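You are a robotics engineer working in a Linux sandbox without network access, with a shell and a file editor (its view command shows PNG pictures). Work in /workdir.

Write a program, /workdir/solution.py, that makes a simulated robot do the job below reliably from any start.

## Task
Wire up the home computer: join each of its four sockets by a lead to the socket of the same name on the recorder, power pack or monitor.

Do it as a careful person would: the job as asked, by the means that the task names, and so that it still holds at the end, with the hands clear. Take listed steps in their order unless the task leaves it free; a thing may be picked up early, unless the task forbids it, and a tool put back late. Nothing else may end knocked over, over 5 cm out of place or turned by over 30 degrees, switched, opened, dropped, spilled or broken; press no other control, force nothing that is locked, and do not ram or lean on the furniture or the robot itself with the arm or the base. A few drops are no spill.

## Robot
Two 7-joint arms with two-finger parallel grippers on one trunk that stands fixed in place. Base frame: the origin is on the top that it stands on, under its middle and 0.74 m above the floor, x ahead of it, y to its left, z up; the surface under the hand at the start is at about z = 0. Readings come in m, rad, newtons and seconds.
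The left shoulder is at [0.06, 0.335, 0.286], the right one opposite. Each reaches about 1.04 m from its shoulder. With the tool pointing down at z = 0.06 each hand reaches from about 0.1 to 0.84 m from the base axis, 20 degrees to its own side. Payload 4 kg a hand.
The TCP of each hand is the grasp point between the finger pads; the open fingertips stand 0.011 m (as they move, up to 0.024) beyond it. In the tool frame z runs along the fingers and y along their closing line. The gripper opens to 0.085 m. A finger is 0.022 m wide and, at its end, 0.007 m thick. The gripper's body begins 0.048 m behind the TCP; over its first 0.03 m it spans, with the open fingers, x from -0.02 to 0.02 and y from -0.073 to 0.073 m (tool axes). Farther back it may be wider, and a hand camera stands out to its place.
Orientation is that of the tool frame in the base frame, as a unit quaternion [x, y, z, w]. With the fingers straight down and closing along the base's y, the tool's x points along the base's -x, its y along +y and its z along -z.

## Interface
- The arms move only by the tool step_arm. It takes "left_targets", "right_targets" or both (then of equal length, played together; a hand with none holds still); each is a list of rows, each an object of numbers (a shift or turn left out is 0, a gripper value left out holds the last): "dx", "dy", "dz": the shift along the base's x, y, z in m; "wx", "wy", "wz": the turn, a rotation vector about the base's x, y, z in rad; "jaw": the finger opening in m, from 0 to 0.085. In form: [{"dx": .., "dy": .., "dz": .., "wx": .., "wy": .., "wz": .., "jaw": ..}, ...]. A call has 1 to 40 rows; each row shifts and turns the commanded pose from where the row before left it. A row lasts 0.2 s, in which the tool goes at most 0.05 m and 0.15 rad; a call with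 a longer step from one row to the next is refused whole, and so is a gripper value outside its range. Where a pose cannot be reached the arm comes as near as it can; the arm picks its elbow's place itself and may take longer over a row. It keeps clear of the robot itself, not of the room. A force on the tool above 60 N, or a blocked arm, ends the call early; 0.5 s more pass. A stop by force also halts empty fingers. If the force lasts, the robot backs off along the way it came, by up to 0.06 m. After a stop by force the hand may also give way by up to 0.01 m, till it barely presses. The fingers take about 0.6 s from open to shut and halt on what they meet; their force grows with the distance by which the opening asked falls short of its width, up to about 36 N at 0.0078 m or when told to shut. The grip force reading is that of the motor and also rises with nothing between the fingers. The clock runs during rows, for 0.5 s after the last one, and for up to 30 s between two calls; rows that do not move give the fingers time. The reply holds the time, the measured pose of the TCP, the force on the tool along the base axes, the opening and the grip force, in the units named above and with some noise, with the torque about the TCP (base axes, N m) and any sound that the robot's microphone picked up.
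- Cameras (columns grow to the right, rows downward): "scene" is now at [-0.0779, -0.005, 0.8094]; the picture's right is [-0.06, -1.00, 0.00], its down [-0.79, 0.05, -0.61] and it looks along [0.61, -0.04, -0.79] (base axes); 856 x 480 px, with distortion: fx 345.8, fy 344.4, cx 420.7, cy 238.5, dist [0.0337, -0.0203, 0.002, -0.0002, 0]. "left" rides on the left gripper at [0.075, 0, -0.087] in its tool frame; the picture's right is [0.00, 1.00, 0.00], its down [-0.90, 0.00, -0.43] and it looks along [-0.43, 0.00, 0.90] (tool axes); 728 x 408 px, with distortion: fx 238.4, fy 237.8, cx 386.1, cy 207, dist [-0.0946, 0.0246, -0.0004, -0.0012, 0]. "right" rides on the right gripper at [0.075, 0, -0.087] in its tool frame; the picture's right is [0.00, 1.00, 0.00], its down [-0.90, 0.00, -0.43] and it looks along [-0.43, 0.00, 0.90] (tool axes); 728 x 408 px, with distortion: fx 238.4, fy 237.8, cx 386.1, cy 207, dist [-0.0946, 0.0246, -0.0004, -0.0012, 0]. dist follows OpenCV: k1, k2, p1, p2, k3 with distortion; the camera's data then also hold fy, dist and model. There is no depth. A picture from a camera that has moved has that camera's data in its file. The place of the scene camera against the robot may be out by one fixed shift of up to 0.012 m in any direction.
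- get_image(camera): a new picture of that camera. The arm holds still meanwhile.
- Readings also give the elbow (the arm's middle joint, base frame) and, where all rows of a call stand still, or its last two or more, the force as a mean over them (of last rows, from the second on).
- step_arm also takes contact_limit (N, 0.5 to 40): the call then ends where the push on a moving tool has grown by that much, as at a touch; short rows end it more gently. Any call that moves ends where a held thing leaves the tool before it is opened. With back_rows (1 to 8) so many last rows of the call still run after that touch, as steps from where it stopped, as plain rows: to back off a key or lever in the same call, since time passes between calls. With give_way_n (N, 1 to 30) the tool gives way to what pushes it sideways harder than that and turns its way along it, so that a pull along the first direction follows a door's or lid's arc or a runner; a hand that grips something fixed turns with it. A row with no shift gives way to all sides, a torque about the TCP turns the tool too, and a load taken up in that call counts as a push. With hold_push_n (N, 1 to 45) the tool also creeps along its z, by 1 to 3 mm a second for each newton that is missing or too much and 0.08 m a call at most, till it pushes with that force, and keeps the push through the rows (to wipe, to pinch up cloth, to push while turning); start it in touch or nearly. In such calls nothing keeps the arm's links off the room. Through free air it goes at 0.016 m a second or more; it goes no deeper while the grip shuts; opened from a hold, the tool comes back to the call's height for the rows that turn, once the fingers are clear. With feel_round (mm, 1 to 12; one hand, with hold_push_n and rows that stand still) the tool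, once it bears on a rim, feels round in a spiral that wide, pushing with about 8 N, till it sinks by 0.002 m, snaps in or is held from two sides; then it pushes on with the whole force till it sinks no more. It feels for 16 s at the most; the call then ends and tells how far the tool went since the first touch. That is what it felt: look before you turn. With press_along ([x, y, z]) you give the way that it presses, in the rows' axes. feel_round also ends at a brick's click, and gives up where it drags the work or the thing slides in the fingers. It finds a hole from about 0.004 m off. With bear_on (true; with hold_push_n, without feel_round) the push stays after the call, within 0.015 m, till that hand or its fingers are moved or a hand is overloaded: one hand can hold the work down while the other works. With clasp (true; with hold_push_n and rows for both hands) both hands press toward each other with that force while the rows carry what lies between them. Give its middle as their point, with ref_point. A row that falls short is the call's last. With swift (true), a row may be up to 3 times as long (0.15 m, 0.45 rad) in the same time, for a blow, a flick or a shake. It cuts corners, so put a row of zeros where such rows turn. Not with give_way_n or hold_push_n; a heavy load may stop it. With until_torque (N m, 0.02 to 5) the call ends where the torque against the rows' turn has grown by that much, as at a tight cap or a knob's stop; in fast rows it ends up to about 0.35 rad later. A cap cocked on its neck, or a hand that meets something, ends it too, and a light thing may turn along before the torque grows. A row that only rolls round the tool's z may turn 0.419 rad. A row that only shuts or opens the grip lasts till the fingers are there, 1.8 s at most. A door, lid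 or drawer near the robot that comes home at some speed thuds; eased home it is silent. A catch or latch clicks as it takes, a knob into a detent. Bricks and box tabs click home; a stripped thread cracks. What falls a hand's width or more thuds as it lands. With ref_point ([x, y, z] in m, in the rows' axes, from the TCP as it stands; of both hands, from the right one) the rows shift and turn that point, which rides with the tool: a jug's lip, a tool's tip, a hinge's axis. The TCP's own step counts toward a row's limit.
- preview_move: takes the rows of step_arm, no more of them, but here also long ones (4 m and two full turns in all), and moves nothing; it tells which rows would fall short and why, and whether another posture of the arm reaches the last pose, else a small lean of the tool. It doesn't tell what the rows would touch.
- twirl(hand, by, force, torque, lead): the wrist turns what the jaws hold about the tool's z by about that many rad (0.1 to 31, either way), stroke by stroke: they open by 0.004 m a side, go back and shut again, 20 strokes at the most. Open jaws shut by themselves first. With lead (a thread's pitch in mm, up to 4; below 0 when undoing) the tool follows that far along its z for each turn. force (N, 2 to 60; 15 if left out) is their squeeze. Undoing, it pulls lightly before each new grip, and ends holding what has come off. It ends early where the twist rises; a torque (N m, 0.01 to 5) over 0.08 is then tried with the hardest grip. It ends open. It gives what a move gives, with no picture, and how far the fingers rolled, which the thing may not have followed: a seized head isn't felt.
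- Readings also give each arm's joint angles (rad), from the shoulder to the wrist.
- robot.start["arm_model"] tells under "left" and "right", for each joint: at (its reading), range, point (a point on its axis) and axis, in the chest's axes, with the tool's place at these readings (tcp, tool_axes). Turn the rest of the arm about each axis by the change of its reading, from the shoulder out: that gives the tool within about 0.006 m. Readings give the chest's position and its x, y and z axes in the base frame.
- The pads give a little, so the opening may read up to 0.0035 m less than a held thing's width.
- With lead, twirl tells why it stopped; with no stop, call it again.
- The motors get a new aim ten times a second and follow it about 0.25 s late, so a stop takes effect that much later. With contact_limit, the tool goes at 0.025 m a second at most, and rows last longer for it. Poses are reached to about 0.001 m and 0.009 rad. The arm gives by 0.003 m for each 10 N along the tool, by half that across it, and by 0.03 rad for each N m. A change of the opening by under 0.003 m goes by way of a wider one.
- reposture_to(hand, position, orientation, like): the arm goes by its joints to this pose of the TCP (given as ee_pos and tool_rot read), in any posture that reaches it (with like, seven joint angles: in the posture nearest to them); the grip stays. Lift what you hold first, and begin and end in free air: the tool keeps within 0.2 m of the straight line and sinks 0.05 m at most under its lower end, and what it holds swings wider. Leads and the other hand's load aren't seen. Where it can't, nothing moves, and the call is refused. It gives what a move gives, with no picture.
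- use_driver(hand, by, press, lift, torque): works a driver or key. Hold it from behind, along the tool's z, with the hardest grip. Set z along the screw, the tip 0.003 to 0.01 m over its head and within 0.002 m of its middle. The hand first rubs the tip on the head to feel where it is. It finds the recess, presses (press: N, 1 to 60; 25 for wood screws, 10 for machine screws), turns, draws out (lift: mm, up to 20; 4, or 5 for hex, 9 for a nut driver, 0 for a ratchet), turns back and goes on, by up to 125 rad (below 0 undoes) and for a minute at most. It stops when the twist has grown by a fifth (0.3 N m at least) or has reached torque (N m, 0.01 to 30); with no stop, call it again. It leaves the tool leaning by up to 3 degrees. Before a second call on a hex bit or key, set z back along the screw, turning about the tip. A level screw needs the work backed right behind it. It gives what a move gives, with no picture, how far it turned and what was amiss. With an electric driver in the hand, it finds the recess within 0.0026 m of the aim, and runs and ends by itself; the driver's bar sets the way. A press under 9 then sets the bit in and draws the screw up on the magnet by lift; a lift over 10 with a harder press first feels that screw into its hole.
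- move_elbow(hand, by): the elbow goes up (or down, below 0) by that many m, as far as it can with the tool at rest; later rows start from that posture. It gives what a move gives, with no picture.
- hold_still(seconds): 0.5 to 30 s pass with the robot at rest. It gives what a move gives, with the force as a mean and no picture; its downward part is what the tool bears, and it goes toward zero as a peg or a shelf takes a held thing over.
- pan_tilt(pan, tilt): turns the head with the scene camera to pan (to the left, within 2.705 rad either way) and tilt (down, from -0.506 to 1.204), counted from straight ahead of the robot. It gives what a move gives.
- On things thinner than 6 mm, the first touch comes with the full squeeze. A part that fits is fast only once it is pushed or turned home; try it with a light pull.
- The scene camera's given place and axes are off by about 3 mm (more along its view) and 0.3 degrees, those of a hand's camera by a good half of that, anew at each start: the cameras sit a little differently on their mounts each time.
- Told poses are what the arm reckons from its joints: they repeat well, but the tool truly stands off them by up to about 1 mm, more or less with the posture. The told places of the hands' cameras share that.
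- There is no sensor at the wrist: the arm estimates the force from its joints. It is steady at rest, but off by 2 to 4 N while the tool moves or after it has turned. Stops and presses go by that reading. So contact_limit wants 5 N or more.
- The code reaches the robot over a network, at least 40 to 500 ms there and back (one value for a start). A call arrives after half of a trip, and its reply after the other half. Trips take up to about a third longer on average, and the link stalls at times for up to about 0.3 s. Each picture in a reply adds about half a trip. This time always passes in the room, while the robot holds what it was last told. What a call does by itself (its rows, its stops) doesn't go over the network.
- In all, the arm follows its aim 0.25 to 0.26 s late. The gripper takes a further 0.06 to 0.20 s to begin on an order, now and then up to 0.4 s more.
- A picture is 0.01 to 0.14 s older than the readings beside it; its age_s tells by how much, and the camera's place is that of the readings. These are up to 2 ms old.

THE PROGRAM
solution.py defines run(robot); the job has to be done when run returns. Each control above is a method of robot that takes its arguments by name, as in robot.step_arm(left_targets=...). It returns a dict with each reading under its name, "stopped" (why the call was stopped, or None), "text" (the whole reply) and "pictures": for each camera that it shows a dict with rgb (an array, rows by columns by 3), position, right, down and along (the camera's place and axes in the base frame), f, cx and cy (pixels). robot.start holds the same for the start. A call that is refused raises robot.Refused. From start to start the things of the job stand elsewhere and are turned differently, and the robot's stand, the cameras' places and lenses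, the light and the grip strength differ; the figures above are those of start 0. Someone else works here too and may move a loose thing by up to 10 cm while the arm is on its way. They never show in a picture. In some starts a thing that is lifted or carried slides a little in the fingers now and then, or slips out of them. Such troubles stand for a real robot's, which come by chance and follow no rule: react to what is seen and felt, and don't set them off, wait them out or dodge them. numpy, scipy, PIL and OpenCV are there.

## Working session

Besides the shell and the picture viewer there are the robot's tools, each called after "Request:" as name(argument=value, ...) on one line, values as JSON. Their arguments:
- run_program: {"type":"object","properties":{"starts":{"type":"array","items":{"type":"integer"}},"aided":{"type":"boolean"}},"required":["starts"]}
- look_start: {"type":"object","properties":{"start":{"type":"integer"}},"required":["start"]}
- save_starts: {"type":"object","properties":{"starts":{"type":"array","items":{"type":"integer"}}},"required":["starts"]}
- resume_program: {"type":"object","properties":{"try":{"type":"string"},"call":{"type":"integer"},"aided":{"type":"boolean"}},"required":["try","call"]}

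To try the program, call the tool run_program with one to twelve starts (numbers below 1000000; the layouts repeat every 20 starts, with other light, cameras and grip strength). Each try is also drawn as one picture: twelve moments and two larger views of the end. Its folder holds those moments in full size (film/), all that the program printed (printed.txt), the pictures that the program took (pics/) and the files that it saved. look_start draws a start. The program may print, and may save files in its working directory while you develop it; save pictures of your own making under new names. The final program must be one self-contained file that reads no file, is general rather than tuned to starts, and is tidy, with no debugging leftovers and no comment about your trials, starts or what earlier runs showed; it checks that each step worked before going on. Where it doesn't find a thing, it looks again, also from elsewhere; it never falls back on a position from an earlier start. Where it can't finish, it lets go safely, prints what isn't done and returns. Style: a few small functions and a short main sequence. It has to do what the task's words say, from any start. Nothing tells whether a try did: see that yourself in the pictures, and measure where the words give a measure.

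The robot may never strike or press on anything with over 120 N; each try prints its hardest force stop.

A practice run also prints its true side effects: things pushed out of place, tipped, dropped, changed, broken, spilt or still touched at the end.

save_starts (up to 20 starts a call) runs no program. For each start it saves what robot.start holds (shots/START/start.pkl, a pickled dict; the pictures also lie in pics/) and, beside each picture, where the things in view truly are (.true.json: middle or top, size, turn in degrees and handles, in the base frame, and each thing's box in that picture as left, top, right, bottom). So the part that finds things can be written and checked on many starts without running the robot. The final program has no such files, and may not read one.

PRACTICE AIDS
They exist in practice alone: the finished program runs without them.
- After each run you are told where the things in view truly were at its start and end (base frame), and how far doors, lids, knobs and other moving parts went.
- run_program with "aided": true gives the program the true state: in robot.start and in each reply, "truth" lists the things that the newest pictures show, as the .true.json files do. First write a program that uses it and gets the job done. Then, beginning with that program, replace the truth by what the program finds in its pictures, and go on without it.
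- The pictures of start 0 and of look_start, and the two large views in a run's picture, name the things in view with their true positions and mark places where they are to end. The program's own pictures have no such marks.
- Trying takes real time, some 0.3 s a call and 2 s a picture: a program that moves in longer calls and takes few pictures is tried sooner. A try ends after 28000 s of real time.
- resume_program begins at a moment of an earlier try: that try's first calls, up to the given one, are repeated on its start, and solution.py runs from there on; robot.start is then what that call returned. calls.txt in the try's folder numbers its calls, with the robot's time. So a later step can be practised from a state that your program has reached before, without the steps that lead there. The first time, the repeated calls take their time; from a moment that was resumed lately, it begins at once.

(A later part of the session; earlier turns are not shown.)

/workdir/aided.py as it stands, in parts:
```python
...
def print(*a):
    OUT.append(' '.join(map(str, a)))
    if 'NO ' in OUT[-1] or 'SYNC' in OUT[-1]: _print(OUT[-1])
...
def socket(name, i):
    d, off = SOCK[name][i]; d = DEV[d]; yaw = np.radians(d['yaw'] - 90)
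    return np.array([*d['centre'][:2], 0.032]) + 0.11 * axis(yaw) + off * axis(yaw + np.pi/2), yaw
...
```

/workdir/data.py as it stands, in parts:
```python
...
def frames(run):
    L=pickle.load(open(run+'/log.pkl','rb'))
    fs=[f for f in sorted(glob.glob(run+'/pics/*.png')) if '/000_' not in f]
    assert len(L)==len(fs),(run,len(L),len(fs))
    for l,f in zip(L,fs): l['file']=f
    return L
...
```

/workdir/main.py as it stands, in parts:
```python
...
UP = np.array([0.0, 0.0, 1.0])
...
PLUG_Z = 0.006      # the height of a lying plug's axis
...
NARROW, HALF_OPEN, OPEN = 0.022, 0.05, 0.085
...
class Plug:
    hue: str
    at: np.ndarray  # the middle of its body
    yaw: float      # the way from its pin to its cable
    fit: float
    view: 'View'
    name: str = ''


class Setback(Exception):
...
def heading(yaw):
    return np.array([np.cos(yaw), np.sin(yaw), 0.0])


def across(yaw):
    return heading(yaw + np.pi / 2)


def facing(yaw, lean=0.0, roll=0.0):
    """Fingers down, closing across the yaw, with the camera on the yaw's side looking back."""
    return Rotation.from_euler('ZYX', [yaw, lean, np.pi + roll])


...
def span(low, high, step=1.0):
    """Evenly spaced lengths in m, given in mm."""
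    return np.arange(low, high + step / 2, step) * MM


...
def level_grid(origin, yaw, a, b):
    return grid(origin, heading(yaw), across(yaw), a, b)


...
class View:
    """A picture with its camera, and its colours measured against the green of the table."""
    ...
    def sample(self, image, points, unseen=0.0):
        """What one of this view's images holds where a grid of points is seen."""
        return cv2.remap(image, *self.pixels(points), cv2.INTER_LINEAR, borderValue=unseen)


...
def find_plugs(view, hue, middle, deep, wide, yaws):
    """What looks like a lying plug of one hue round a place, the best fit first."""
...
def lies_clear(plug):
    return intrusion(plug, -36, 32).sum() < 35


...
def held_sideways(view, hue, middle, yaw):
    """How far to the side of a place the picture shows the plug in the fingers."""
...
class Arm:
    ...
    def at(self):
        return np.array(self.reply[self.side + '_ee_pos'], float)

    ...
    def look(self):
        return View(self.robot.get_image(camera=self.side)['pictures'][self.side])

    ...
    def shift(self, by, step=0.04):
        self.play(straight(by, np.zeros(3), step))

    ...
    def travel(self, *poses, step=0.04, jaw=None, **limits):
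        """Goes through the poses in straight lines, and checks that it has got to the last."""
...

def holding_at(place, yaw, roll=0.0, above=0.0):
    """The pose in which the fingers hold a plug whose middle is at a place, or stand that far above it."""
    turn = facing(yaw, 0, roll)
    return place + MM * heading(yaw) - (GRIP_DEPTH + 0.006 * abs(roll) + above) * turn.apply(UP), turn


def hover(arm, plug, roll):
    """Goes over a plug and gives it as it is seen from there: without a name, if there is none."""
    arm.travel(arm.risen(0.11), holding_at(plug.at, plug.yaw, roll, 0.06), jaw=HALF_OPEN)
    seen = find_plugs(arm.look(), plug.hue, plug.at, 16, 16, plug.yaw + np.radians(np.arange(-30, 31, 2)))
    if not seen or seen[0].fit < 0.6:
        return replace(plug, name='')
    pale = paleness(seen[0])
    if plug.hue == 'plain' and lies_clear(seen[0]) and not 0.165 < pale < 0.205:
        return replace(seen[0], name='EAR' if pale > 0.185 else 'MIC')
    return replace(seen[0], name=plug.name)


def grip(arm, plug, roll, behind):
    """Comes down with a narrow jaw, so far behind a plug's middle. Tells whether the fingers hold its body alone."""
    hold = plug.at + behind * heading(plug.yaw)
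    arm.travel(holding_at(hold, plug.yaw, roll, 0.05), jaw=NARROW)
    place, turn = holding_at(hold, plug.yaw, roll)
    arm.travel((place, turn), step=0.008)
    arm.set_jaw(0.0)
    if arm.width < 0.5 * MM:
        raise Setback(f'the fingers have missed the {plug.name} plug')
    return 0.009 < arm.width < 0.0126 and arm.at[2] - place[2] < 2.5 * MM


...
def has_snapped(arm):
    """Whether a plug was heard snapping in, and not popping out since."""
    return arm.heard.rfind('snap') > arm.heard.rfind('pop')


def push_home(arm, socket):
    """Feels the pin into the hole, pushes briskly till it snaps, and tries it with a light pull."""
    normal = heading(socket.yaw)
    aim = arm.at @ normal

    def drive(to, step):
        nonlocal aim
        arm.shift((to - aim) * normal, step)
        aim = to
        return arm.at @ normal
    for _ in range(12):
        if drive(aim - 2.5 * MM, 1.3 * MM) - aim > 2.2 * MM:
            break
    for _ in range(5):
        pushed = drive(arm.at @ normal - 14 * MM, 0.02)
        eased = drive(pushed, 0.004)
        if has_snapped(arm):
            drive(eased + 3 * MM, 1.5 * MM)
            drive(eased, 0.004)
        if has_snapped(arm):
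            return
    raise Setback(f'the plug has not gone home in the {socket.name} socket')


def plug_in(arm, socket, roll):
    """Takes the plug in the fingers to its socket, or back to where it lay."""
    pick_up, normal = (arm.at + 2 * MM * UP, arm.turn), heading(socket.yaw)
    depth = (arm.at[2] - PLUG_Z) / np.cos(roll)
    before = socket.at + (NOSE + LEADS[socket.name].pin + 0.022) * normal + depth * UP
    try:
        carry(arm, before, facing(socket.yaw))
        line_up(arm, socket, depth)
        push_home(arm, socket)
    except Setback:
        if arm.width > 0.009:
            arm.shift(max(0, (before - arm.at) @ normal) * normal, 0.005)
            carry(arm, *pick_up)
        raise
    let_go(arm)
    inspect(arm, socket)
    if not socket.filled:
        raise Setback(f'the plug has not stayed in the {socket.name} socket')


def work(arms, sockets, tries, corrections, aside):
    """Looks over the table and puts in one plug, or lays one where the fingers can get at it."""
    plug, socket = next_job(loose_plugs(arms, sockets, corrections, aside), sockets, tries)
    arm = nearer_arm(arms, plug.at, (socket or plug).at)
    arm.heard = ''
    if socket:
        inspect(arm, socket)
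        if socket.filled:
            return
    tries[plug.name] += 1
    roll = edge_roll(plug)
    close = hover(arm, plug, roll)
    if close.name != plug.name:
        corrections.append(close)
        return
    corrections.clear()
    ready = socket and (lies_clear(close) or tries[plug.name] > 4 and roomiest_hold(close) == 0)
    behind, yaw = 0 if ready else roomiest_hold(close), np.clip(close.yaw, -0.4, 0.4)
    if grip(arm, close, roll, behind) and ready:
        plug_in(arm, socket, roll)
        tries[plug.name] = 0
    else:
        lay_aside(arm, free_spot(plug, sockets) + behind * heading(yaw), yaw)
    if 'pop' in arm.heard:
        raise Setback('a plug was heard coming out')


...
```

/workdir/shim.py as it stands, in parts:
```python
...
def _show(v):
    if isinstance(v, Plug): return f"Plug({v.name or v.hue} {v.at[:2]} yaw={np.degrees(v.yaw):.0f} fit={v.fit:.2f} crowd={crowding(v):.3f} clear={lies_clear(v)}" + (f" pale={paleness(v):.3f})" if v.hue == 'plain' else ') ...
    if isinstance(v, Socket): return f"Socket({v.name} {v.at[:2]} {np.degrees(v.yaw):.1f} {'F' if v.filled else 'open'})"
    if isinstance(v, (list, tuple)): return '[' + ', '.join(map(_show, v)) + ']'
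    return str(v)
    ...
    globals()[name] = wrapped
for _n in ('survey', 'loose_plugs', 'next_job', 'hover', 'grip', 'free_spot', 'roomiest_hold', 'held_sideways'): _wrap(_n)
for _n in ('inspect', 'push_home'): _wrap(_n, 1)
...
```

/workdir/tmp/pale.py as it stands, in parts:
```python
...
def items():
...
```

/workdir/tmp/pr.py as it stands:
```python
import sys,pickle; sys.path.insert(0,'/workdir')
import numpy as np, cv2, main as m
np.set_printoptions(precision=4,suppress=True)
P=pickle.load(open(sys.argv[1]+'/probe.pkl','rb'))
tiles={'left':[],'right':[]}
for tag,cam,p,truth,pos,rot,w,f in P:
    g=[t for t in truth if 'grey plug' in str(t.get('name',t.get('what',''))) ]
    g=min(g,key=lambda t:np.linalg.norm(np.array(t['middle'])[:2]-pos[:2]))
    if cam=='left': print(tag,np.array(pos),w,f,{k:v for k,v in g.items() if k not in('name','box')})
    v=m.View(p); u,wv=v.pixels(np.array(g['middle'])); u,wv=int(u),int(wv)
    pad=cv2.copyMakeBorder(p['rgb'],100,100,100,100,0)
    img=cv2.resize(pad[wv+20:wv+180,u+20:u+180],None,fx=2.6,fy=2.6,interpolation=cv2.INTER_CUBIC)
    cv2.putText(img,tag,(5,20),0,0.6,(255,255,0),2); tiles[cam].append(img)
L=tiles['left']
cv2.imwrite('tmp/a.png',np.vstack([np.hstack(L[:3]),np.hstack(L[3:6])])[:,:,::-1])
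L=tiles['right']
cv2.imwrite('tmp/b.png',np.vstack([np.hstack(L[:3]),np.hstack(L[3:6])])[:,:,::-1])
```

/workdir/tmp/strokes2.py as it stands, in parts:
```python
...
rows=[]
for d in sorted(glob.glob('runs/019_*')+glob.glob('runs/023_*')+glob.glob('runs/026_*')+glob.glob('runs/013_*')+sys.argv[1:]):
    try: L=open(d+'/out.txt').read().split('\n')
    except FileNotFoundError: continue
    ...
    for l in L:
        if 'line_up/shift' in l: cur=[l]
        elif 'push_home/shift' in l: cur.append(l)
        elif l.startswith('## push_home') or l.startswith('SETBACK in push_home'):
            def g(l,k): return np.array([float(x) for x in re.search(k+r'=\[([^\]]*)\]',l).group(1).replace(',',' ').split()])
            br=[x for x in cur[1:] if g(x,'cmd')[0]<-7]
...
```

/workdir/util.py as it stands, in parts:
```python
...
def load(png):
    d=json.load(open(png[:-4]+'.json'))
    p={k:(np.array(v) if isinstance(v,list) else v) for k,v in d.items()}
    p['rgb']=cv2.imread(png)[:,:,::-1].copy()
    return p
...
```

View /workdir/tmp/a.png

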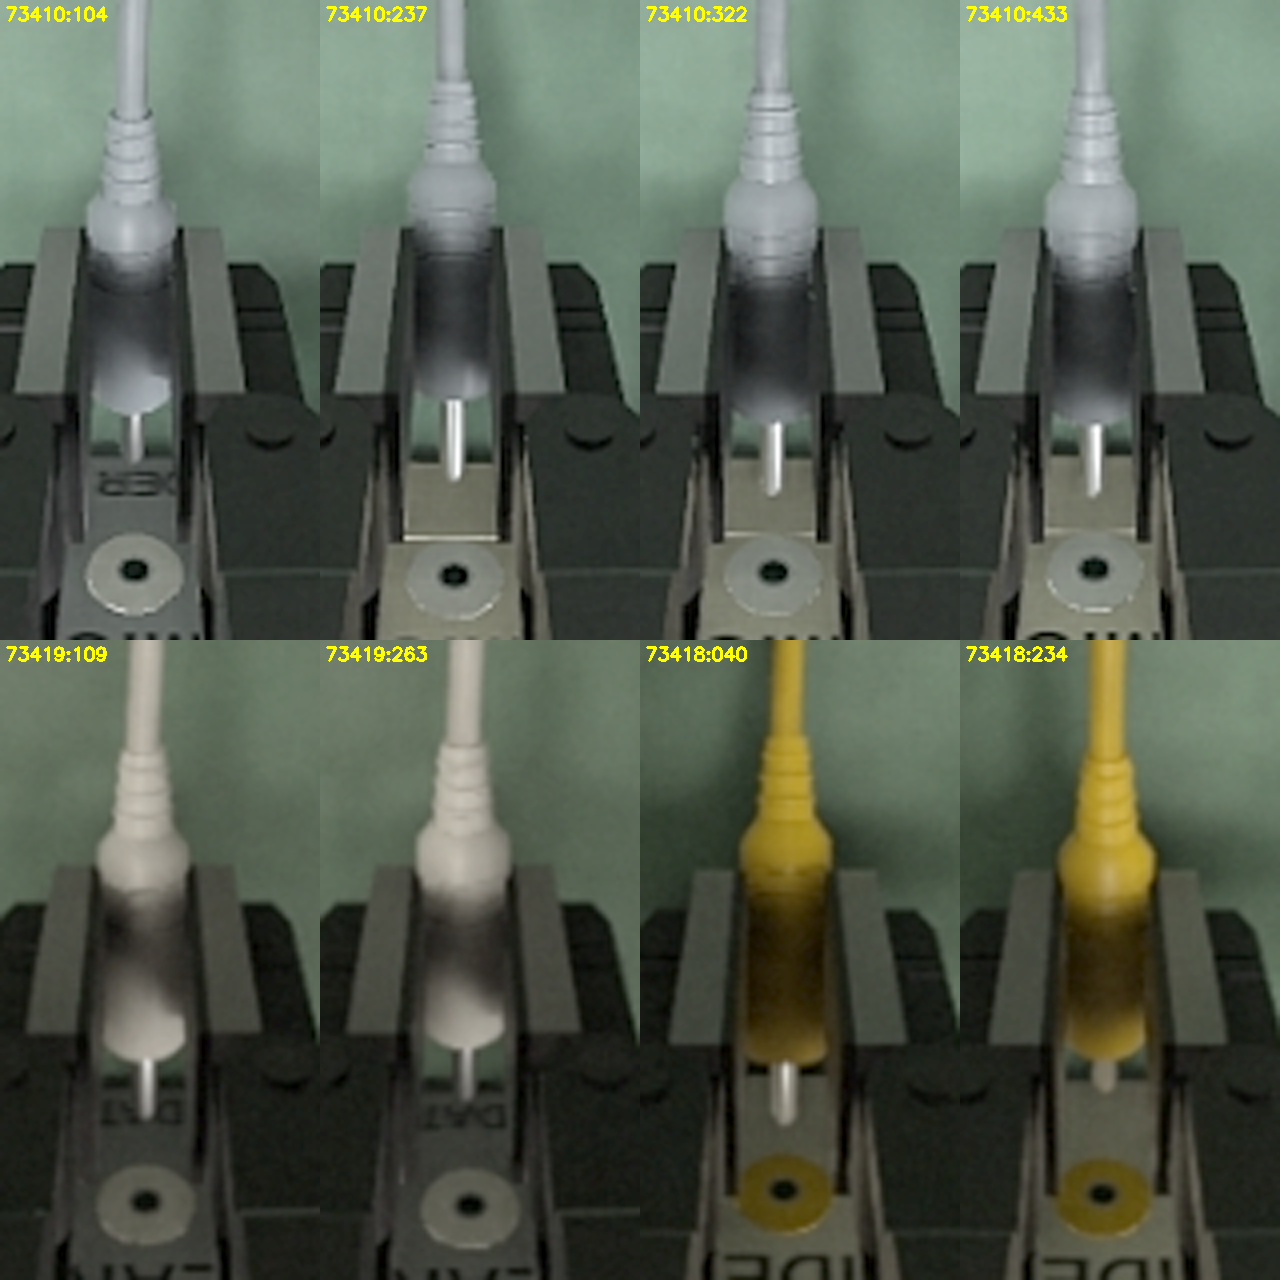

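```bash
cd /workdir && python3 -c "
import pickle
P=pickle.load(open('runs/029_start73410/probe.pkl','rb'))
print([t for t in P[0][3] if 'grey plug' in str(t)][0])"; sed -i "s/t\['middle'\]/mid(t)/; s/g\['middle'\]/mid(g)/; s/^tiles=/mid=lambda t:next(v for k,v in t.items() if 'middle' in k or k in('centre','center','position','pos'))\ntiles=/" tmp/pr.py; python3 tmp/pr.py runs/029_start73410
```

```text
{'name': 'grey plug', 'centre': [0.453, -0.189, 0.009], 'size': [0.012, 0.012, 0.058], 'yaw': 111.0, 'tilt': 102, 'foot_top_z': [-0.004, 0.022]}
lying [ 0.4506 -0.1869  0.0852] 0.0504 0.0 {'centre': [0.453, -0.189, 0.009], 'size': [0.012, 0.012, 0.058], 'yaw': 111.0, 'tilt': 102, 'foot_top_z': [-0.004, 0.022]}
down [ 0.4518 -0.1882  0.0258] 0.0225 0.1 {'centre': [0.453, -0.189, 0.009], 'size': [0.012, 0.012, 0.058], 'yaw': 111.0, 'tilt': 102, 'foot_top_z': [-0.004, 0.022]}
shut [ 0.4519 -0.1882  0.026 ] 0.012 34.3 {'centre': [0.453, -0.188, 0.009], 'size': [0.012, 0.012, 0.058], 'yaw': 110.0, 'tilt': 102, 'foot_top_z': [-0.004, 0.022]}
up1 [ 0.4517 -0.188   0.0522] 0.012 34.9 {'centre': [0.453, -0.188, 0.035], 'size': [0.012, 0.012, 0.058], 'yaw': 110.0, 'tilt': 102, 'foot_top_z': [0.023, 0.048]}
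up2 [ 0.4517 -0.1882  0.0934] 0.012 35.0 {'centre': [0.453, -0.188, 0.077], 'size': [0.012, 0.012, 0.058], 'yaw': 110.0, 'tilt': 102, 'foot_top_z': [0.064, 0.089]}
before [ 0.4589 -0.1554  0.0526] 0.012 34.6 {'centre': [0.46, -0.156, 0.036], 'size': [0.012, 0.012, 0.058], 'yaw': 89.0, 'tilt': 102, 'foot_top_z': [0.023, 0.048]}
```

View /workdir/tmp/a.png

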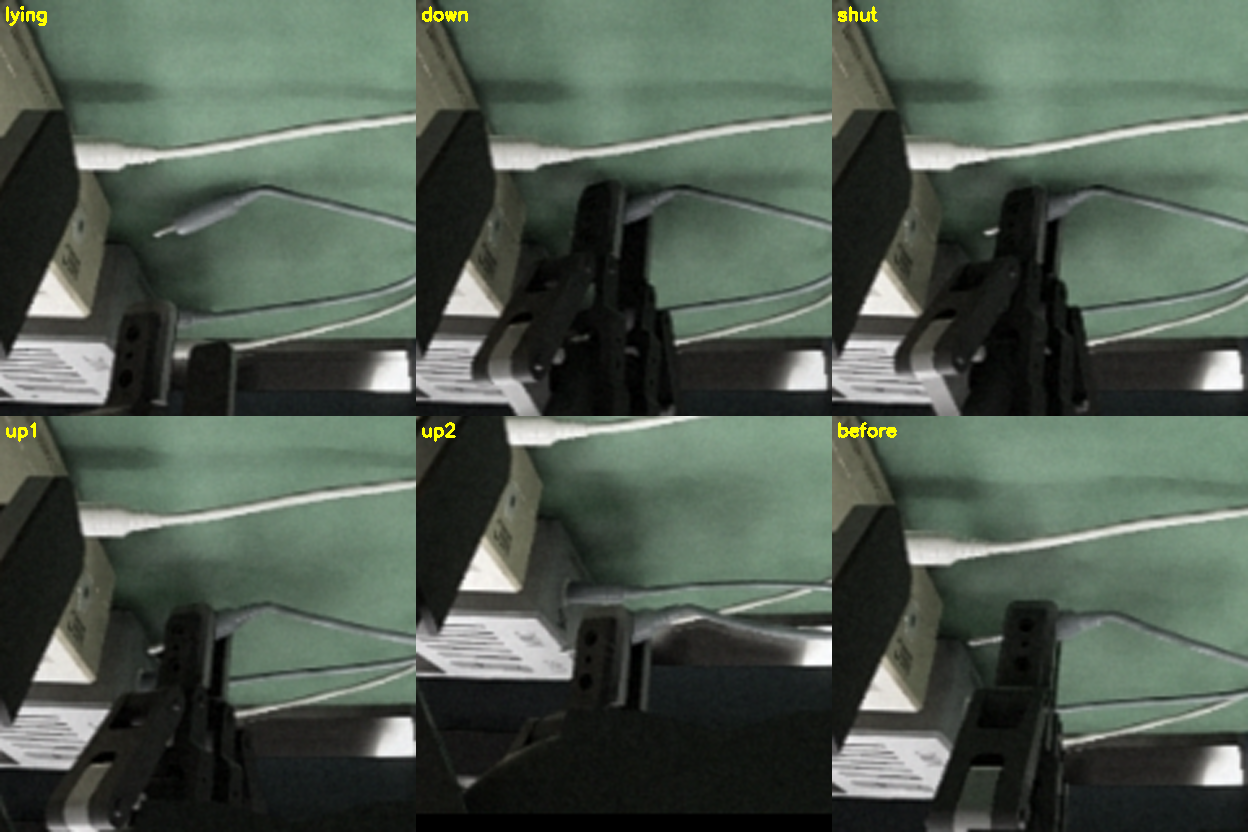

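```bash
cd /workdir && cat data.py | head -30; cat > tmp/tilts.py <<'E'
import sys,pickle,glob,collections; sys.path.insert(0,'/workdir')
import numpy as np
from data import *
from util import load
C=collections.Counter(); out=[]
for d in sorted(glob.glob('runs/0[012]*/log.pkl')):
    d=d[:-8]
    try: fr=list(frames(d))
    except Exception as e: continue
    for l in fr:
        if 'line_up' not in l['tag'] or not l.get('truth'): continue
        pl=[t for t in l['truth'] if t['name'].endswith('plug') and 'fume' not in t['name']]
        p=load(l['file']); dn,a=p['down'],p['along']; x=-0.90*dn-0.43*a; z=-0.43*dn+0.90*a
        mid=p['position']-0.075*x+0.107*z
        g=min(pl,key=lambda t:np.linalg.norm(t['centre']-mid))
        C[g.get('tilt')]+=1
        if g.get('tilt') and abs(g['tilt']-90)>2: out.append((d,l['n'],g['name'],g['tilt'],((g['centre']-mid)*1000).round(1)))
print(sorted(C.items(),key=str)); print(*out,sep='\n')
E
python3 tmp/tilts.py
```

```text
from util import *
import glob
def frames(run):
    L=pickle.load(open(run+'/log.pkl','rb'))
    fs=[f for f in sorted(glob.glob(run+'/pics/*.png')) if '/000_' not in f]
    assert len(L)==len(fs),(run,len(L),len(fs))
    for l,f in zip(L,fs): l['file']=f
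    return L
def montage(ims,cols,out,labels=None):
    ims=[np.ascontiguousarray(i) for i in ims]
    if labels:
        for i,l in zip(ims,labels): cv2.putText(i,l,(3,12),0,0.42,(255,60,60),1)
    while len(ims)%cols: ims.append(ims[0]*0)
    save(out,np.vstack([np.hstack(ims[i:i+cols]) for i in range(0,len(ims),cols)]))
[(110, 1), (86, 1), (88, 4), (89, 36), (90, 292), (91, 62), (92, 5), (93, 1), (94, 1), (99, 1)]
('runs/009_start1', 160, 'yellow plug', 110, array([ 1. ,  0.3, -7. ]))
('runs/009_start14', 29, 'grey plug', 94, array([ 0.1,  1. , -0.6]))
('runs/009_start7', 265, 'yellow plug', 86, array([ 1.5, -0.1,  0.8]))
('runs/012_start0', 185, 'yellow plug', 93, array([ 1.8, -1.2,  1.4]))
('runs/023_start36', 62, 'white plug', 99, array([-0.5,  0.3, -3.7]))
```

```bash
cd /workdir && cp main.py solution.py && cat > tmp/holds.py <<'E'
"""Collects all pictures of a plug in the fingers."""
import sys,pickle,glob,json; sys.path.insert(0,'/workdir')
import numpy as np, main as m
from data import frames
from util import load
H=[]
def pose(p):
    dn,a=p['down'],p['along']; x=-0.90*dn-0.43*a; z=-0.43*dn+0.90*a; x/=np.linalg.norm(x); z/=np.linalg.norm(z)
    return p['position']-0.075*x+0.107*z, np.arctan2(x[1],x[0])
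for d in sorted(glob.glob('runs/0[0-9][0-9]_*')):
    if int(d[5:8])<9 or int(d[5:8]) in (28,29): continue
    try: fr={l['file']:l for l in frames(d)}
    except Exception: fr={}
    for f in sorted(glob.glob(d+'/pics/*.json')):
        if 'true' in f or 'scene' in f or '/000_' in f: continue
        j={k:np.array(v) for k,v in json.load(open(f)).items()}
        mid,yaw=pose(j)
        if not 0.024<mid[2]<0.04: continue
        png=f[:-5]+'.png'; l=fr.get(png)
        if l and 'line_up' not in l['tag']: continue
        p=load(png); v=m.View(p); g=None
        if l and l.get('truth'):
            g=min([t for t in l['truth'] if t['name'].endswith('plug') and 'fume' not in t['name']],key=lambda t:np.linalg.norm(t['centre']-mid))
        tail=m.level_grid(mid,yaw,m.span(16,27),m.span(-6,6))
        sc={h:v.sample(v.hues[h],tail).mean() for h in v.hues}; hue=max(sc,key=sc.get)
        try: side=m.held_sideways(v,hue,mid,yaw)
        except m.Setback: continue
        pts=m.level_grid(mid+side*m.across(yaw),yaw,m.span(-50,50,0.25),m.span(-10,10,0.25))
        H.append(dict(f=png,hue=hue,side=side,mid=mid,yaw=yaw,tilt=g and g['tilt']-90,off=g and (g['centre']-mid),
            rgb=v.sample(p['rgb'],pts),thing=v.sample(v.thing,pts).astype(np.float16),mask=v.sample(v.hues[hue],pts).astype(np.float16),light=v.sample(v.light,pts).astype(np.float16)))
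pickle.dump(H,open('tmp/holds.pkl','wb')); print(len(H))
E
time python3 tmp/holds.py && cat > tmp/h2.py <<'E'
import pickle,numpy as np,cv2
H=pickle.load(open('tmp/holds.pkl','rb'))
rng=np.random.default_rng(1)
bad=[h for h in H if any(k in h['f'] for k in('73410/pics/237','73419/pics/109','73418/pics/040','5209/pics/220','025_start5200/pics/040')) or (h['tilt'] and abs(h['tilt'])>8)]
S=bad+[H[i] for i in rng.choice(len(H),16-len(bad),replace=False)]
top=np.hstack([np.uint8(255*(h['rgb'][::-1]/255.)**0.6) for h in S]); mid=np.hstack([np.uint8(255*h['thing'][::-1]) for h in S])
cv2.imwrite('tmp/a.png',np.vstack([top[:,:,::-1],np.dstack([mid]*3)])); print([(h['f'][5:-4],h['tilt']) for h in bad])
E
python3 tmp/h2.py
```

```text
572
[('009_start1/pics/188_left', 20), ('023_start36/pics/079_right', 9), ('025_start5200/pics/040_left', None), ('025_start5209/pics/220_left', None), ('027_start73410/pics/237_right', None), ('027_start73418/pics/040_left', None), ('027_start73419/pics/109_right', None)]
real	1m1.620s
user	0m57.491s
sys	0m2.267s
```

View /workdir/tmp/a.png

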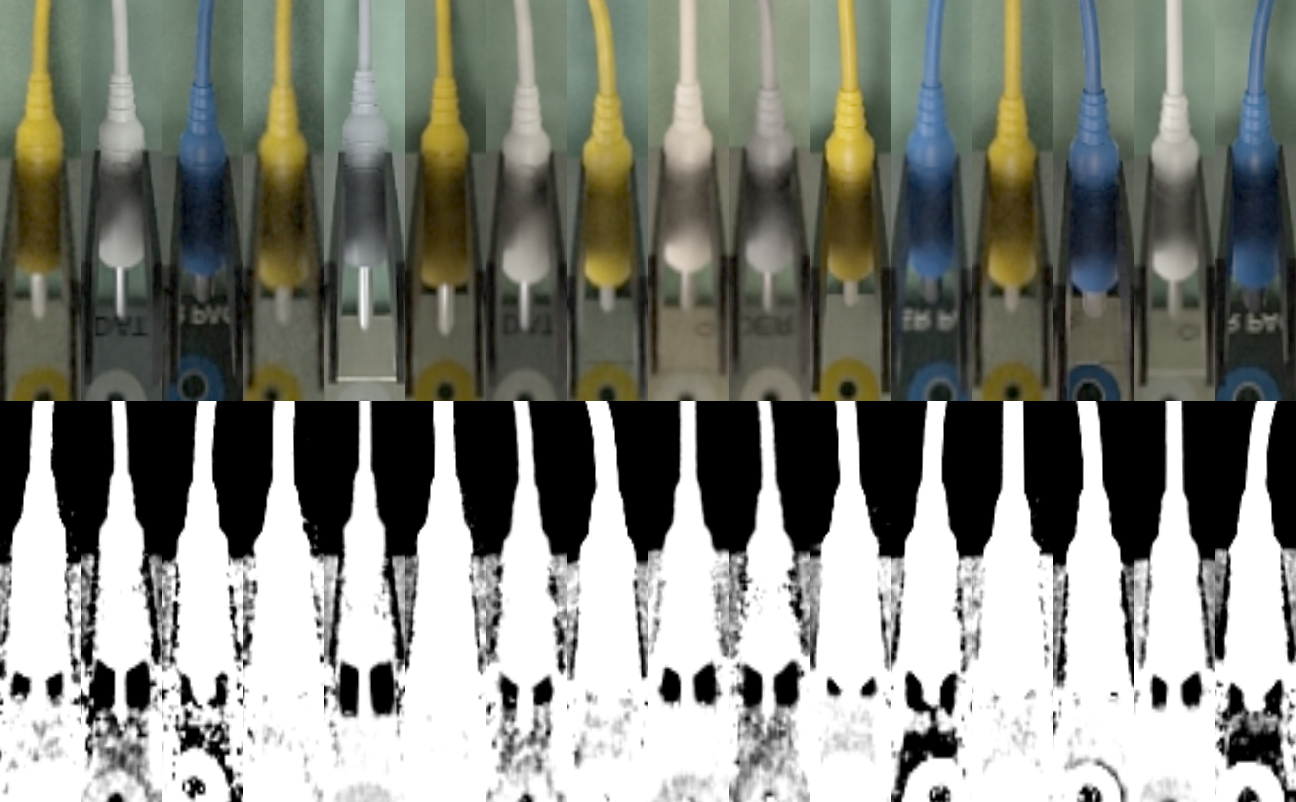

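```bash
cd /workdir && cat > tmp/h3.py <<'E'
import pickle,numpy as np,cv2,sys
H=pickle.load(open('tmp/holds.pkl','rb'))
al=np.arange(-50,50.1,0.25); sd=np.arange(-10,10.1,0.25)
def edge(h,a0,a1,s0,s1,sig=0.5,pw=1):
    c=np.float32(h['rgb'])
    c=np.log(c+4) if pw==0 else c**pw
    prof=c[:,(np.abs(sd)>=s0)&(np.abs(sd)<=s1)].mean(axis=1)
    g=np.linalg.norm(np.gradient(cv2.GaussianBlur(prof,(1,0),sigmaX=0,sigmaY=sig*4),axis=0),axis=1)
    k=(al>=a0)&(al<=a1); return al[k][g[k].argmax()]
for pw in (1,0.5,0):
  for sig in (0.5,0.8):
    for h in H:
        h['nose']=edge(h,-27,-13,2.5,3.75,sig,pw); h['sh']=edge(h,13.5,25,4.5,5.5,sig,pw); h['L']=h['sh']-h['nose']
    print('pw',pw,'sig',sig)
    for hue in('plain','yellow','blue'):
        G=[h for h in H if h['hue']==hue and h['tilt'] is not None and abs(h['tilt'])<=1]
        print('  ',hue,len(G),*[f"{k} {np.percentile([h[k] for h in G],[0,2,16,50,84,98,100]).round(1)}" for k in('L','nose','sh')])
    print('   ',[(h['hue'][0],h['tilt'],float(h['L'])) for h in H if any(k in h['f'] for k in('73410/pics/237','73410/pics/322','73410/pics/433','73419/pics/109','73418/pics/040','5209/pics/220','025_start5200/pics/040')) or (h['tilt'] and abs(h['tilt'])>2)])
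E
python3 tmp/h3.py
```

```text
pw 1 sig 0.5
   plain 198 L [31.  34.  34.8 35.5 40.4 43.5 45.2] nose [-27.  -27.  -23.9 -20.2 -18.8 -17.5 -16.5] sh [13.5 13.5 14.2 15.8 16.8 20.  21.8]
   yellow 92 L [34.  35.  35.4 36.5 39.9 42.  42. ] nose [-26.8 -25.8 -24.2 -21.4 -20.  -19.  -18.5] sh [13.5 13.7 14.5 15.4 16.  16.8 17.2]
   blue 92 L [33.2 34.2 35.5 36.6 42.  44.  44.5] nose [-27.  -27.  -26.  -21.8 -20.1 -19.2 -18.8] sh [13.5 13.5 14.5 15.2 16.2 17.5 18. ]
    [('y', 20, 43.75), ('p', 4, 37.0), ('y', -4, 36.5), ('y', 3, 38.75), ('p', 9, 35.25), ('b', None, 40.5), ('y', None, 40.75), ('p', None, 38.75), ('p', None, 42.75), ('p', None, 44.75), ('y', None, 38.75), ('p', None, 36.5)]
pw 1 sig 0.8
   plain 198 L [29.2 33.8 34.5 35.5 40.2 43.5 47.8] nose [-27.  -27.  -23.5 -20.2 -18.8 -17.5 -13.5] sh [13.5 13.5 14.2 15.5 16.8 20.5 22.8]
   yellow 92 L [34.2 35.  35.2 36.4 38.6 41.8 42.2] nose [-27.  -25.8 -23.9 -21.1 -19.8 -18.9 -18.2] sh [13.5 13.8 14.5 15.4 16.  16.8 17.2]
   blue 92 L [33.8 34.2 35.2 36.5 41.9 44.  44.8] nose [-27.  -27.  -25.6 -21.4 -20.  -19.2 -18.8] sh [13.5 13.5 14.5 15.2 16.2 17.5 18. ]
    [('y', 20, 43.75), ('p', 4, 37.0), ('y', -4, 36.5), ('y', 3, 38.75), ('p', 9, 35.0), ('b', None, 44.0), ('y', None, 40.75), ('p', None, 38.75), ('p', None, 42.75), ('p', None, 44.75), ('y', None, 38.75), ('p', None, 36.5)]
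pw 0.5 sig 0.5
   plain 198 L [31.2 34.  35.  36.2 41.9 44.8 47.5] nose [-27.  -27.  -26.  -21.  -19.2 -17.8 -16.8] sh [13.5 13.5 14.5 15.8 16.8 20.  21.8]
   yellow 92 L [34.5 35.4 35.9 37.2 40.  42.  42.2] nose [-26.8 -25.5 -24.5 -22.  -20.2 -19.2 -18.8] sh [13.5 14.  14.8 15.5 16.  16.8 17.2]
   blue 92 L [33.8 34.2 35.8 38.8 42.4 44.2 44.8] nose [-27.  -27.  -26.8 -23.5 -20.9 -19.8 -18.8] sh [13.5 13.5 14.2 15.2 16.2 17.8 18.2]
    [('y', 20, 43.5), ('p', 4, 37.5), ('y', -4, 36.75), ('y', 3, 39.25), ('p', 9, 35.25), ('b', None, 40.5), ('y', None, 40.75), ('p', None, 39.0), ('p', None, 43.0), ('p', None, 44.75), ('y', None, 39.25), ('p', None, 36.75)]
pw 0.5 sig 0.8
   plain 198 L [31.2 34.  35.  36.2 41.1 44.5 47.5] nose [-27.  -27.  -25.4 -20.9 -19.  -17.8 -16.5] sh [13.5 13.5 14.2 15.8 16.8 20.2 22. ]
   yellow 92 L [34.2 35.4 35.8 36.8 40.1 42.  42. ] nose [-26.8 -25.8 -24.5 -21.8 -20.  -19.2 -18.8] sh [13.5 14.  14.6 15.5 16.  16.8 17.2]
   blue 92 L [28.5 31.9 35.5 37.2 42.4 44.  44.8] nose [-27.  -27.  -26.8 -22.5 -20.6 -15.5 -13. ] sh [13.5 13.5 14.2 15.2 16.2 17.5 18. ]
    [('y', 20, 44.0), ('p', 4, 37.25), ('y', -4, 36.75), ('y', 3, 39.0), ('p', 9, 29.75), ('b', None, 40.5), ('y', None, 41.0), ('p', None, 39.25), ('p', None, 43.0), ('p', None, 44.75), ('y', None, 38.75), ('p', None, 36.75)]
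pw 0 sig 0.5
   plain 198 L [34.  34.5 35.8 40.  42.8 45.5 47.8] nose [-27.  -27.  -26.8 -24.6 -20.2 -18.2 -17.8] sh [13.5 13.5 14.5 15.8 16.8 20.  22.5]
   yellow 92 L [35.5 35.8 36.6 39.  40.5 41.8 42.2] nose [-26.8 -25.8 -24.9 -23.5 -21.  -19.8 -19.5] sh [13.5 14.  14.8 15.5 16.2 17.  17.2]
   blue 92 L [26.5 30.8 36.4 39.1 42.2 44.  44.5] nose [-27.  -27.  -26.8 -24.5 -22.  -14.3 -13. ] sh [13.5 13.5 13.8 15.  16.2 17.8 18. ]
    [('y', 20, 43.75), ('p', 4, 40.75), ('y', -4, 36.75), ('y', 3, 39.25), ('p', 9, 35.5), ('b', None, 40.5), ('y', None, 41.0), ('p', None, 39.25), ('p', None, 43.25), ('p', None, 44.75), ('y', None, 41.25), ('p', None, 40.25)]
pw 0 sig 0.8
   plain 198 L [33.8 34.5 35.5 39.8 42.2 45.2 47.5] nose [-27.  -27.  -26.6 -24.2 -20.2 -18.2 -17.8] sh [13.5 13.5 14.5 15.6 16.8 20.3 24.2]
   yellow 92 L [35.5 35.7 36.2 37.9 40.4 42.  42. ] nose [-26.8 -25.5 -24.8 -22.8 -20.5 -19.7 -19.5] sh [13.5 14.  14.8 15.5 16.2 17.  17.2]
   blue 92 L [26.5 28.7 35.8 38.5 42.4 44.  44.8] nose [-27.  -27.  -26.9 -23.8 -21.  -13.  -13. ] sh [13.5 13.5 13.5 15.  16.2 17.5 18. ]
    [('y', 20, 43.75), ('p', 4, 37.5), ('y', -4, 36.75), ('y', 3, 39.0), ('p', 9, 30.0), ('b', None, 40.5), ('y', None, 40.75), ('p', None, 39.25), ('p', None, 43.0), ('p', None, 44.75), ('y', None, 39.0), ('p', None, 37.0)]
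```

```bash
cd /workdir && cat > tmp/yawp.py <<'E'
import sys,pickle,glob; sys.path.insert(0,'/workdir')
import numpy as np, cv2, main as m
from data import frames
from util import load
from scipy.stats import theilslopes
def axis_yaw(plug,lo=-12,hi=28,sig=10):
    along,sides=m.span(lo,hi),m.span(-14,14,0.1)
    mask=plug.view.sample(plug.view.hues[plug.hue],m.level_grid(plug.at,plug.yaw,along,sides))
    fits=cv2.GaussianBlur(mask-0.5,(0,0),sigmaX=35,sigmaY=0.5)
    return plug.yaw+np.arctan(theilslopes(sides[fits.argmax(axis=1)],along)[0])
def axis_yaw2(plug,lo=-12,hi=28):
    along,sides=m.span(lo,hi),m.span(-10,10,0.5)
    mask=plug.view.sample(plug.view.hues[plug.hue],m.level_grid(plug.at,plug.yaw,along,sides))
    return plug.yaw+np.arctan(theilslopes(mask@sides/(mask.sum(axis=1)+1e-6),along)[0])
if __name__=='__main__':
  E=[]
  for d in sorted(glob.glob('runs/019_*')+glob.glob('runs/023_*')):
    for l in frames(d):
        if 'hover' not in l['tag']: continue
        p=load(l['file']); v=m.View(p); c=p['position']+p['along']*(p['position'][2]-0.006)/-p['along'][2]
        g=min([t for t in l['truth'] if t['name'].endswith('plug')],key=lambda t:np.linalg.norm(t['centre']-c))
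        hue={'white':'plain','grey':'plain'}.get(g['name'].split()[0],g['name'].split()[0]); y0=np.radians(g['yaw']-90)
        s=m.find_plugs(v,hue,np.array(g['centre']),8,8,y0+np.radians(np.arange(-15.3,16,1)))
        if not s or not m.lies_clear(s[0]): continue
        E.append((np.degrees(s[0].yaw-y0),np.degrees(axis_yaw(s[0])-y0),np.degrees(axis_yaw2(s[0])-y0),g['tilt']-90))
  E=np.array(E); print(len(E)); print(np.percentile(E,[0,2,16,50,84,98,100],axis=0).round(1))
E
python3 tmp/yawp.py; cat > tmp/st.py <<'E'
import sys,pickle; sys.path.insert(0,'/workdir'); sys.path.insert(0,'/workdir/tmp')
import numpy as np, main as m
from yawp import *
P=pickle.load(open('runs/029_start73410/probe.pkl','rb'))
S=[m.find_plugs(m.View(p[2]),'plain',np.array([0.453,-0.189,0.006]),12,12,np.radians(np.arange(-10,60)))[0] for p in P[:2]]
for f in (lambda s:s.yaw,axis_yaw,axis_yaw2):
    Y=[f(s) for s in S]; n=[np.cross(m.heading(y),s.at-s.view.eye) for y,s in zip(Y,S)]; a=np.cross(*n)
    print([round(s.fit,2) for s in S],np.degrees(Y).round(1),np.degrees(-np.arctan(a[2]/(a@m.heading(Y[1])))).round(1))
E
python3 tmp/st.py
```

```text
172
[[-2.3 -1.3 -1.3 -2. ]
 [-1.3 -0.9 -0.8 -0.6]
 [-0.3 -0.3 -0.3  0. ]
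 [-0.3  0.1  0.1  0. ]
 [ 0.7  0.7  0.5  0. ]
 [ 0.7  0.9  0.9  0. ]
 [ 1.7  1.2  1.1  2. ]]
[np.float32(0.62), np.float32(0.93)] [41. 23.] 13.3
[np.float32(0.62), np.float32(0.93)] [43.3 23. ] 15.5
[np.float32(0.62), np.float32(0.93)] [42.7 22.8] 15.1
```

```bash
cd /workdir && python3 - <<'E'
import re,glob,numpy as np
A=[]
for d in sorted(glob.glob('runs/019_*')+glob.glob('runs/02[346]_*')+glob.glob('runs/013_*')):
    cur=[]
    for l in open(d+'/out.txt').read().split('\n'):
        if 'line_up/shift' in l: cur=[l]
        elif 'push_home/shift' in l: cur.append(l)
        elif l.startswith('## push_home'):
            g=lambda l,k: np.array([float(x) for x in re.search(k+r'=\[([^\]]*)\]',l).group(1).replace(',',' ').split()])
            br=[i for i,x in enumerate(cur) if i and g(x,'cmd')[0]<-7]
            if len(br)>1: A.append(round(1000*(g(cur[br[0]-1],'at')[0]-g(cur[br[-1]-1],'at')[0])))
print('advance before the push that snapped:',sorted(A)[-12:])
s=open('main.py').read()
def rep(a,b):
    global s
    assert s.count(a)==1,a
    s=s.replace(a,b)
rep("""    view: 'View'
    name: str = ''
""","""    view: 'View'
    name: str = ''
    tilt: float = 0.0  # how far its pin points up
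""")
rep('''def holding_at(place, yaw, roll=0.0, above=0.0):
    """The pose in which the fingers hold a plug whose middle is at a place, or stand that far above it."""
    turn = facing(yaw, 0, roll)
''','''def holding_at(place, yaw, roll=0.0, above=0.0, tilt=0.0):
    """The pose in which the fingers hold a plug whose middle is at a place, or stand that far above it."""
    turn = facing(yaw, tilt, roll)
''')
rep("np.arange(-30, 31, 2)","np.arange(-30, 31)")
rep('''def grip(arm, plug, roll, behind):''','''def with_tilt(arm, plug):
    """Looks at a plug from the side as well. One that its cable holds tilted seems turned from there."""
    aside = np.copysign(0.1, 0.05 * arm.sign - plug.at[1]) * across(0)
    arm.shift(aside)
    seen = find_plugs(arm.look(), plug.hue, plug.at, 8, 8, plug.yaw + np.radians(np.arange(-15, 16)))
    arm.shift(-aside)
    if not seen or seen[0].fit < 0.6:
        return plug
    axis = np.cross(*(np.cross(heading(each.yaw), each.at - each.view.eye) for each in (plug, seen[0])))
    tilt, sight = np.clip(-axis[2] / (axis @ heading(plug.yaw)), -0.2, 0.3), plug.view.eye - plug.at
    return replace(plug, at=plug.at + 0.015 * abs(tilt) * sight / sight[2], tilt=tilt) if abs(tilt) > 0.06 else plug


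def grip(arm, plug, roll, behind):''')
rep("""    arm.travel(holding_at(hold, plug.yaw, roll, 0.05), jaw=NARROW)
    place, turn = holding_at(hold, plug.yaw, roll)
""","""    arm.travel(holding_at(hold, plug.yaw, roll, 0.05, plug.tilt), jaw=NARROW)
    place, turn = holding_at(hold, plug.yaw, roll, 0, plug.tilt)
""")
rep("""    for _ in range(5):
        pushed""","""    touch = arm.at @ normal
    for _ in range(5):
        pushed""")
rep("""        if has_snapped(arm):
            return
""","""        if has_snapped(arm):
            return
        if touch - eased > 0.024:  # the device is sliding away
            break
""")
rep("def plug_in(arm, socket, roll):","def plug_in(arm, plug, socket):")
rep("    depth = (arm.at[2] - PLUG_Z) / np.cos(roll)\n","    depth = (plug.at[2] - arm.at[2]) / arm.turn.apply(UP)[2]\n")
rep("""    behind, yaw = 0 if ready""","""    if ready and tries[plug.name] % 2 == 0:
        close = with_tilt(arm, close)
    behind, yaw = 0 if ready""")
rep("plug_in(arm, socket, roll)","plug_in(arm, close, socket)")
open('main.py','w').write(s)
t=open('shim.py').read().replace("'hover', 'grip'","'hover', 'with_tilt', 'grip'").replace("fit={v.fit:.2f} crowd","tilt={np.degrees(v.tilt):.1f} fit={v.fit:.2f} crowd")
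open('shim.py','w').write(t)
E
awk 'length>120{print FILENAME": "FNR}' main.py; cat main.py shim.py > solution.py
```

```text
advance before the push that snapped: [9, 9, 9, 9, 9, 9, 10, 10, 11, 18, 19, 22]
```

Request:
resume_program(try="027_start73410", call=275, aided=true)

```text
start 73410: the program ran to its end; ended at 677 s after 128 calls; force stops 0; side effects: none; picture: runs/030_start73410/film.png
truly, at the start (base frame, m): white lead middle [0.64, -0.21, 0.002]; white plug middle [0.482, -0.139, 0.006], turned 110.0 degrees; white plug middle [0.563, -0.365, 0.006], turned 110.0 degrees; grey lead middle [0.558, -0.231, 0.003]; grey plug middle [0.452, -0.193, 0.006], turned 105.0 degrees; grey plug middle [0.486, -0.318, 0.006], turned 105.0 degrees; blue lead middle [0.622, 0.135, 0.002]; blue plug middle [0.544, -0.005, 0.006], turned 100.0 degrees; blue plug middle [0.502, 0.241, 0.006], turned 100.0 degrees; yellow lead middle [0.654, 0.119, -0.002]; yellow plug middle [0.482, -0.046, 0.006], turned 78.0 degrees; yellow plug middle [0.565, 0.339, 0.006], turned 78.0 degrees; power resistor middle [0.448, -0.515, 0.115], turned 98.0 degrees; data recorder middle [0.297, -0.305, 0.033], turned 93.0 degrees; power pack middle [0.324, 0.161, 0.031], turned 87.0 degrees; test monitor middle [0.299, 0.317, 0.095], turned 89.0 degrees
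truly, at the end (base frame, m): white lead middle [0.545, -0.215, 0.012]; white plug middle [0.419, -0.097, 0.032], turned 90.0 degrees; white plug middle [0.422, -0.333, 0.032], turned 92.0 degrees; grey lead middle [0.511, -0.213, 0.041]; grey plug middle [0.42, -0.157, 0.032], turned 90.0 degrees; grey plug middle [0.421, -0.273, 0.032], turned 91.0 degrees; blue lead middle [0.546, 0.065, 0.014]; blue plug middle [0.421, -0.007, 0.032], turned 90.0 degrees; blue plug middle [0.449, 0.155, 0.032], turned 87.0 degrees; yellow lead middle [0.576, 0.166, 0.011]; yellow plug middle [0.421, 0.053, 0.032], turned 90.0 degrees; yellow plug middle [0.426, 0.316, 0.032], turned 89.0 degrees; power resistor middle [0.448, -0.515, 0.115], turned 98.0 degrees; test monitor middle [0.299, 0.317, 0.095], turned 89.0 degrees; fuse middle [0.45, -0.585, 0.113], turned -175.0 degrees; data recorder middle [0.296, -0.307, 0.033], turned 92.0 degrees
Looking again: the plug has not gone home in the MIC socket.
All four leads are plugged in.
```

```bash
cd /workdir && grep -E "with_tilt|## grip|## push" runs/030_start73410/out.txt | cut -c1-170; cat > faults2.py <<'E'


# ======== fault injection, development only ========
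_state = dict(done=False)
_line_up = line_up
def line_up(arm, socket, depth):
    miss = socket.name == 'POWER' and socket.at[1] > 0.04 and not _state['done']
    _state['done'] |= miss
    _line_up(arm, socket, depth + 0.006 * miss)
E
sed 's/if ready and tries\[plug.name\] % 2 == 0:/if ready:/' main.py | cat - shim.py faults2.py > solution.py; grep -c "if ready:" solution.py
```

```text
## grip True
 80 r with_tilt/shift        t=585.5 at=[ 0.449  -0.0853  0.0862] cmd=[  0. 100.   0.] short=[ 0.8 -0.7  0.1] F=[0.5, 0.8, -0.1] w=0.05    E [ 0.281 -0.217  0.626]
 81 picture right work/with_tilt 
 82 r with_tilt/shift        t=587.0 at=[ 0.4488 -0.186   0.0871] cmd=[  -0. -100.    0.] short=[ 0.2  0.7 -0.9] F=[-3.5, 3.3, 1.5] w=0.05    E [ 0.275 -0.276  0.644]
## with_tilt Plug(MIC [ 0.4498 -0.1865] yaw=21 tilt=12.1 fit=0.93 crowd=0.000 clear=True pale=0.136)
## grip True
## push_home Socket(MIC [ 0.405 -0.156] 0.5 open)
1
```

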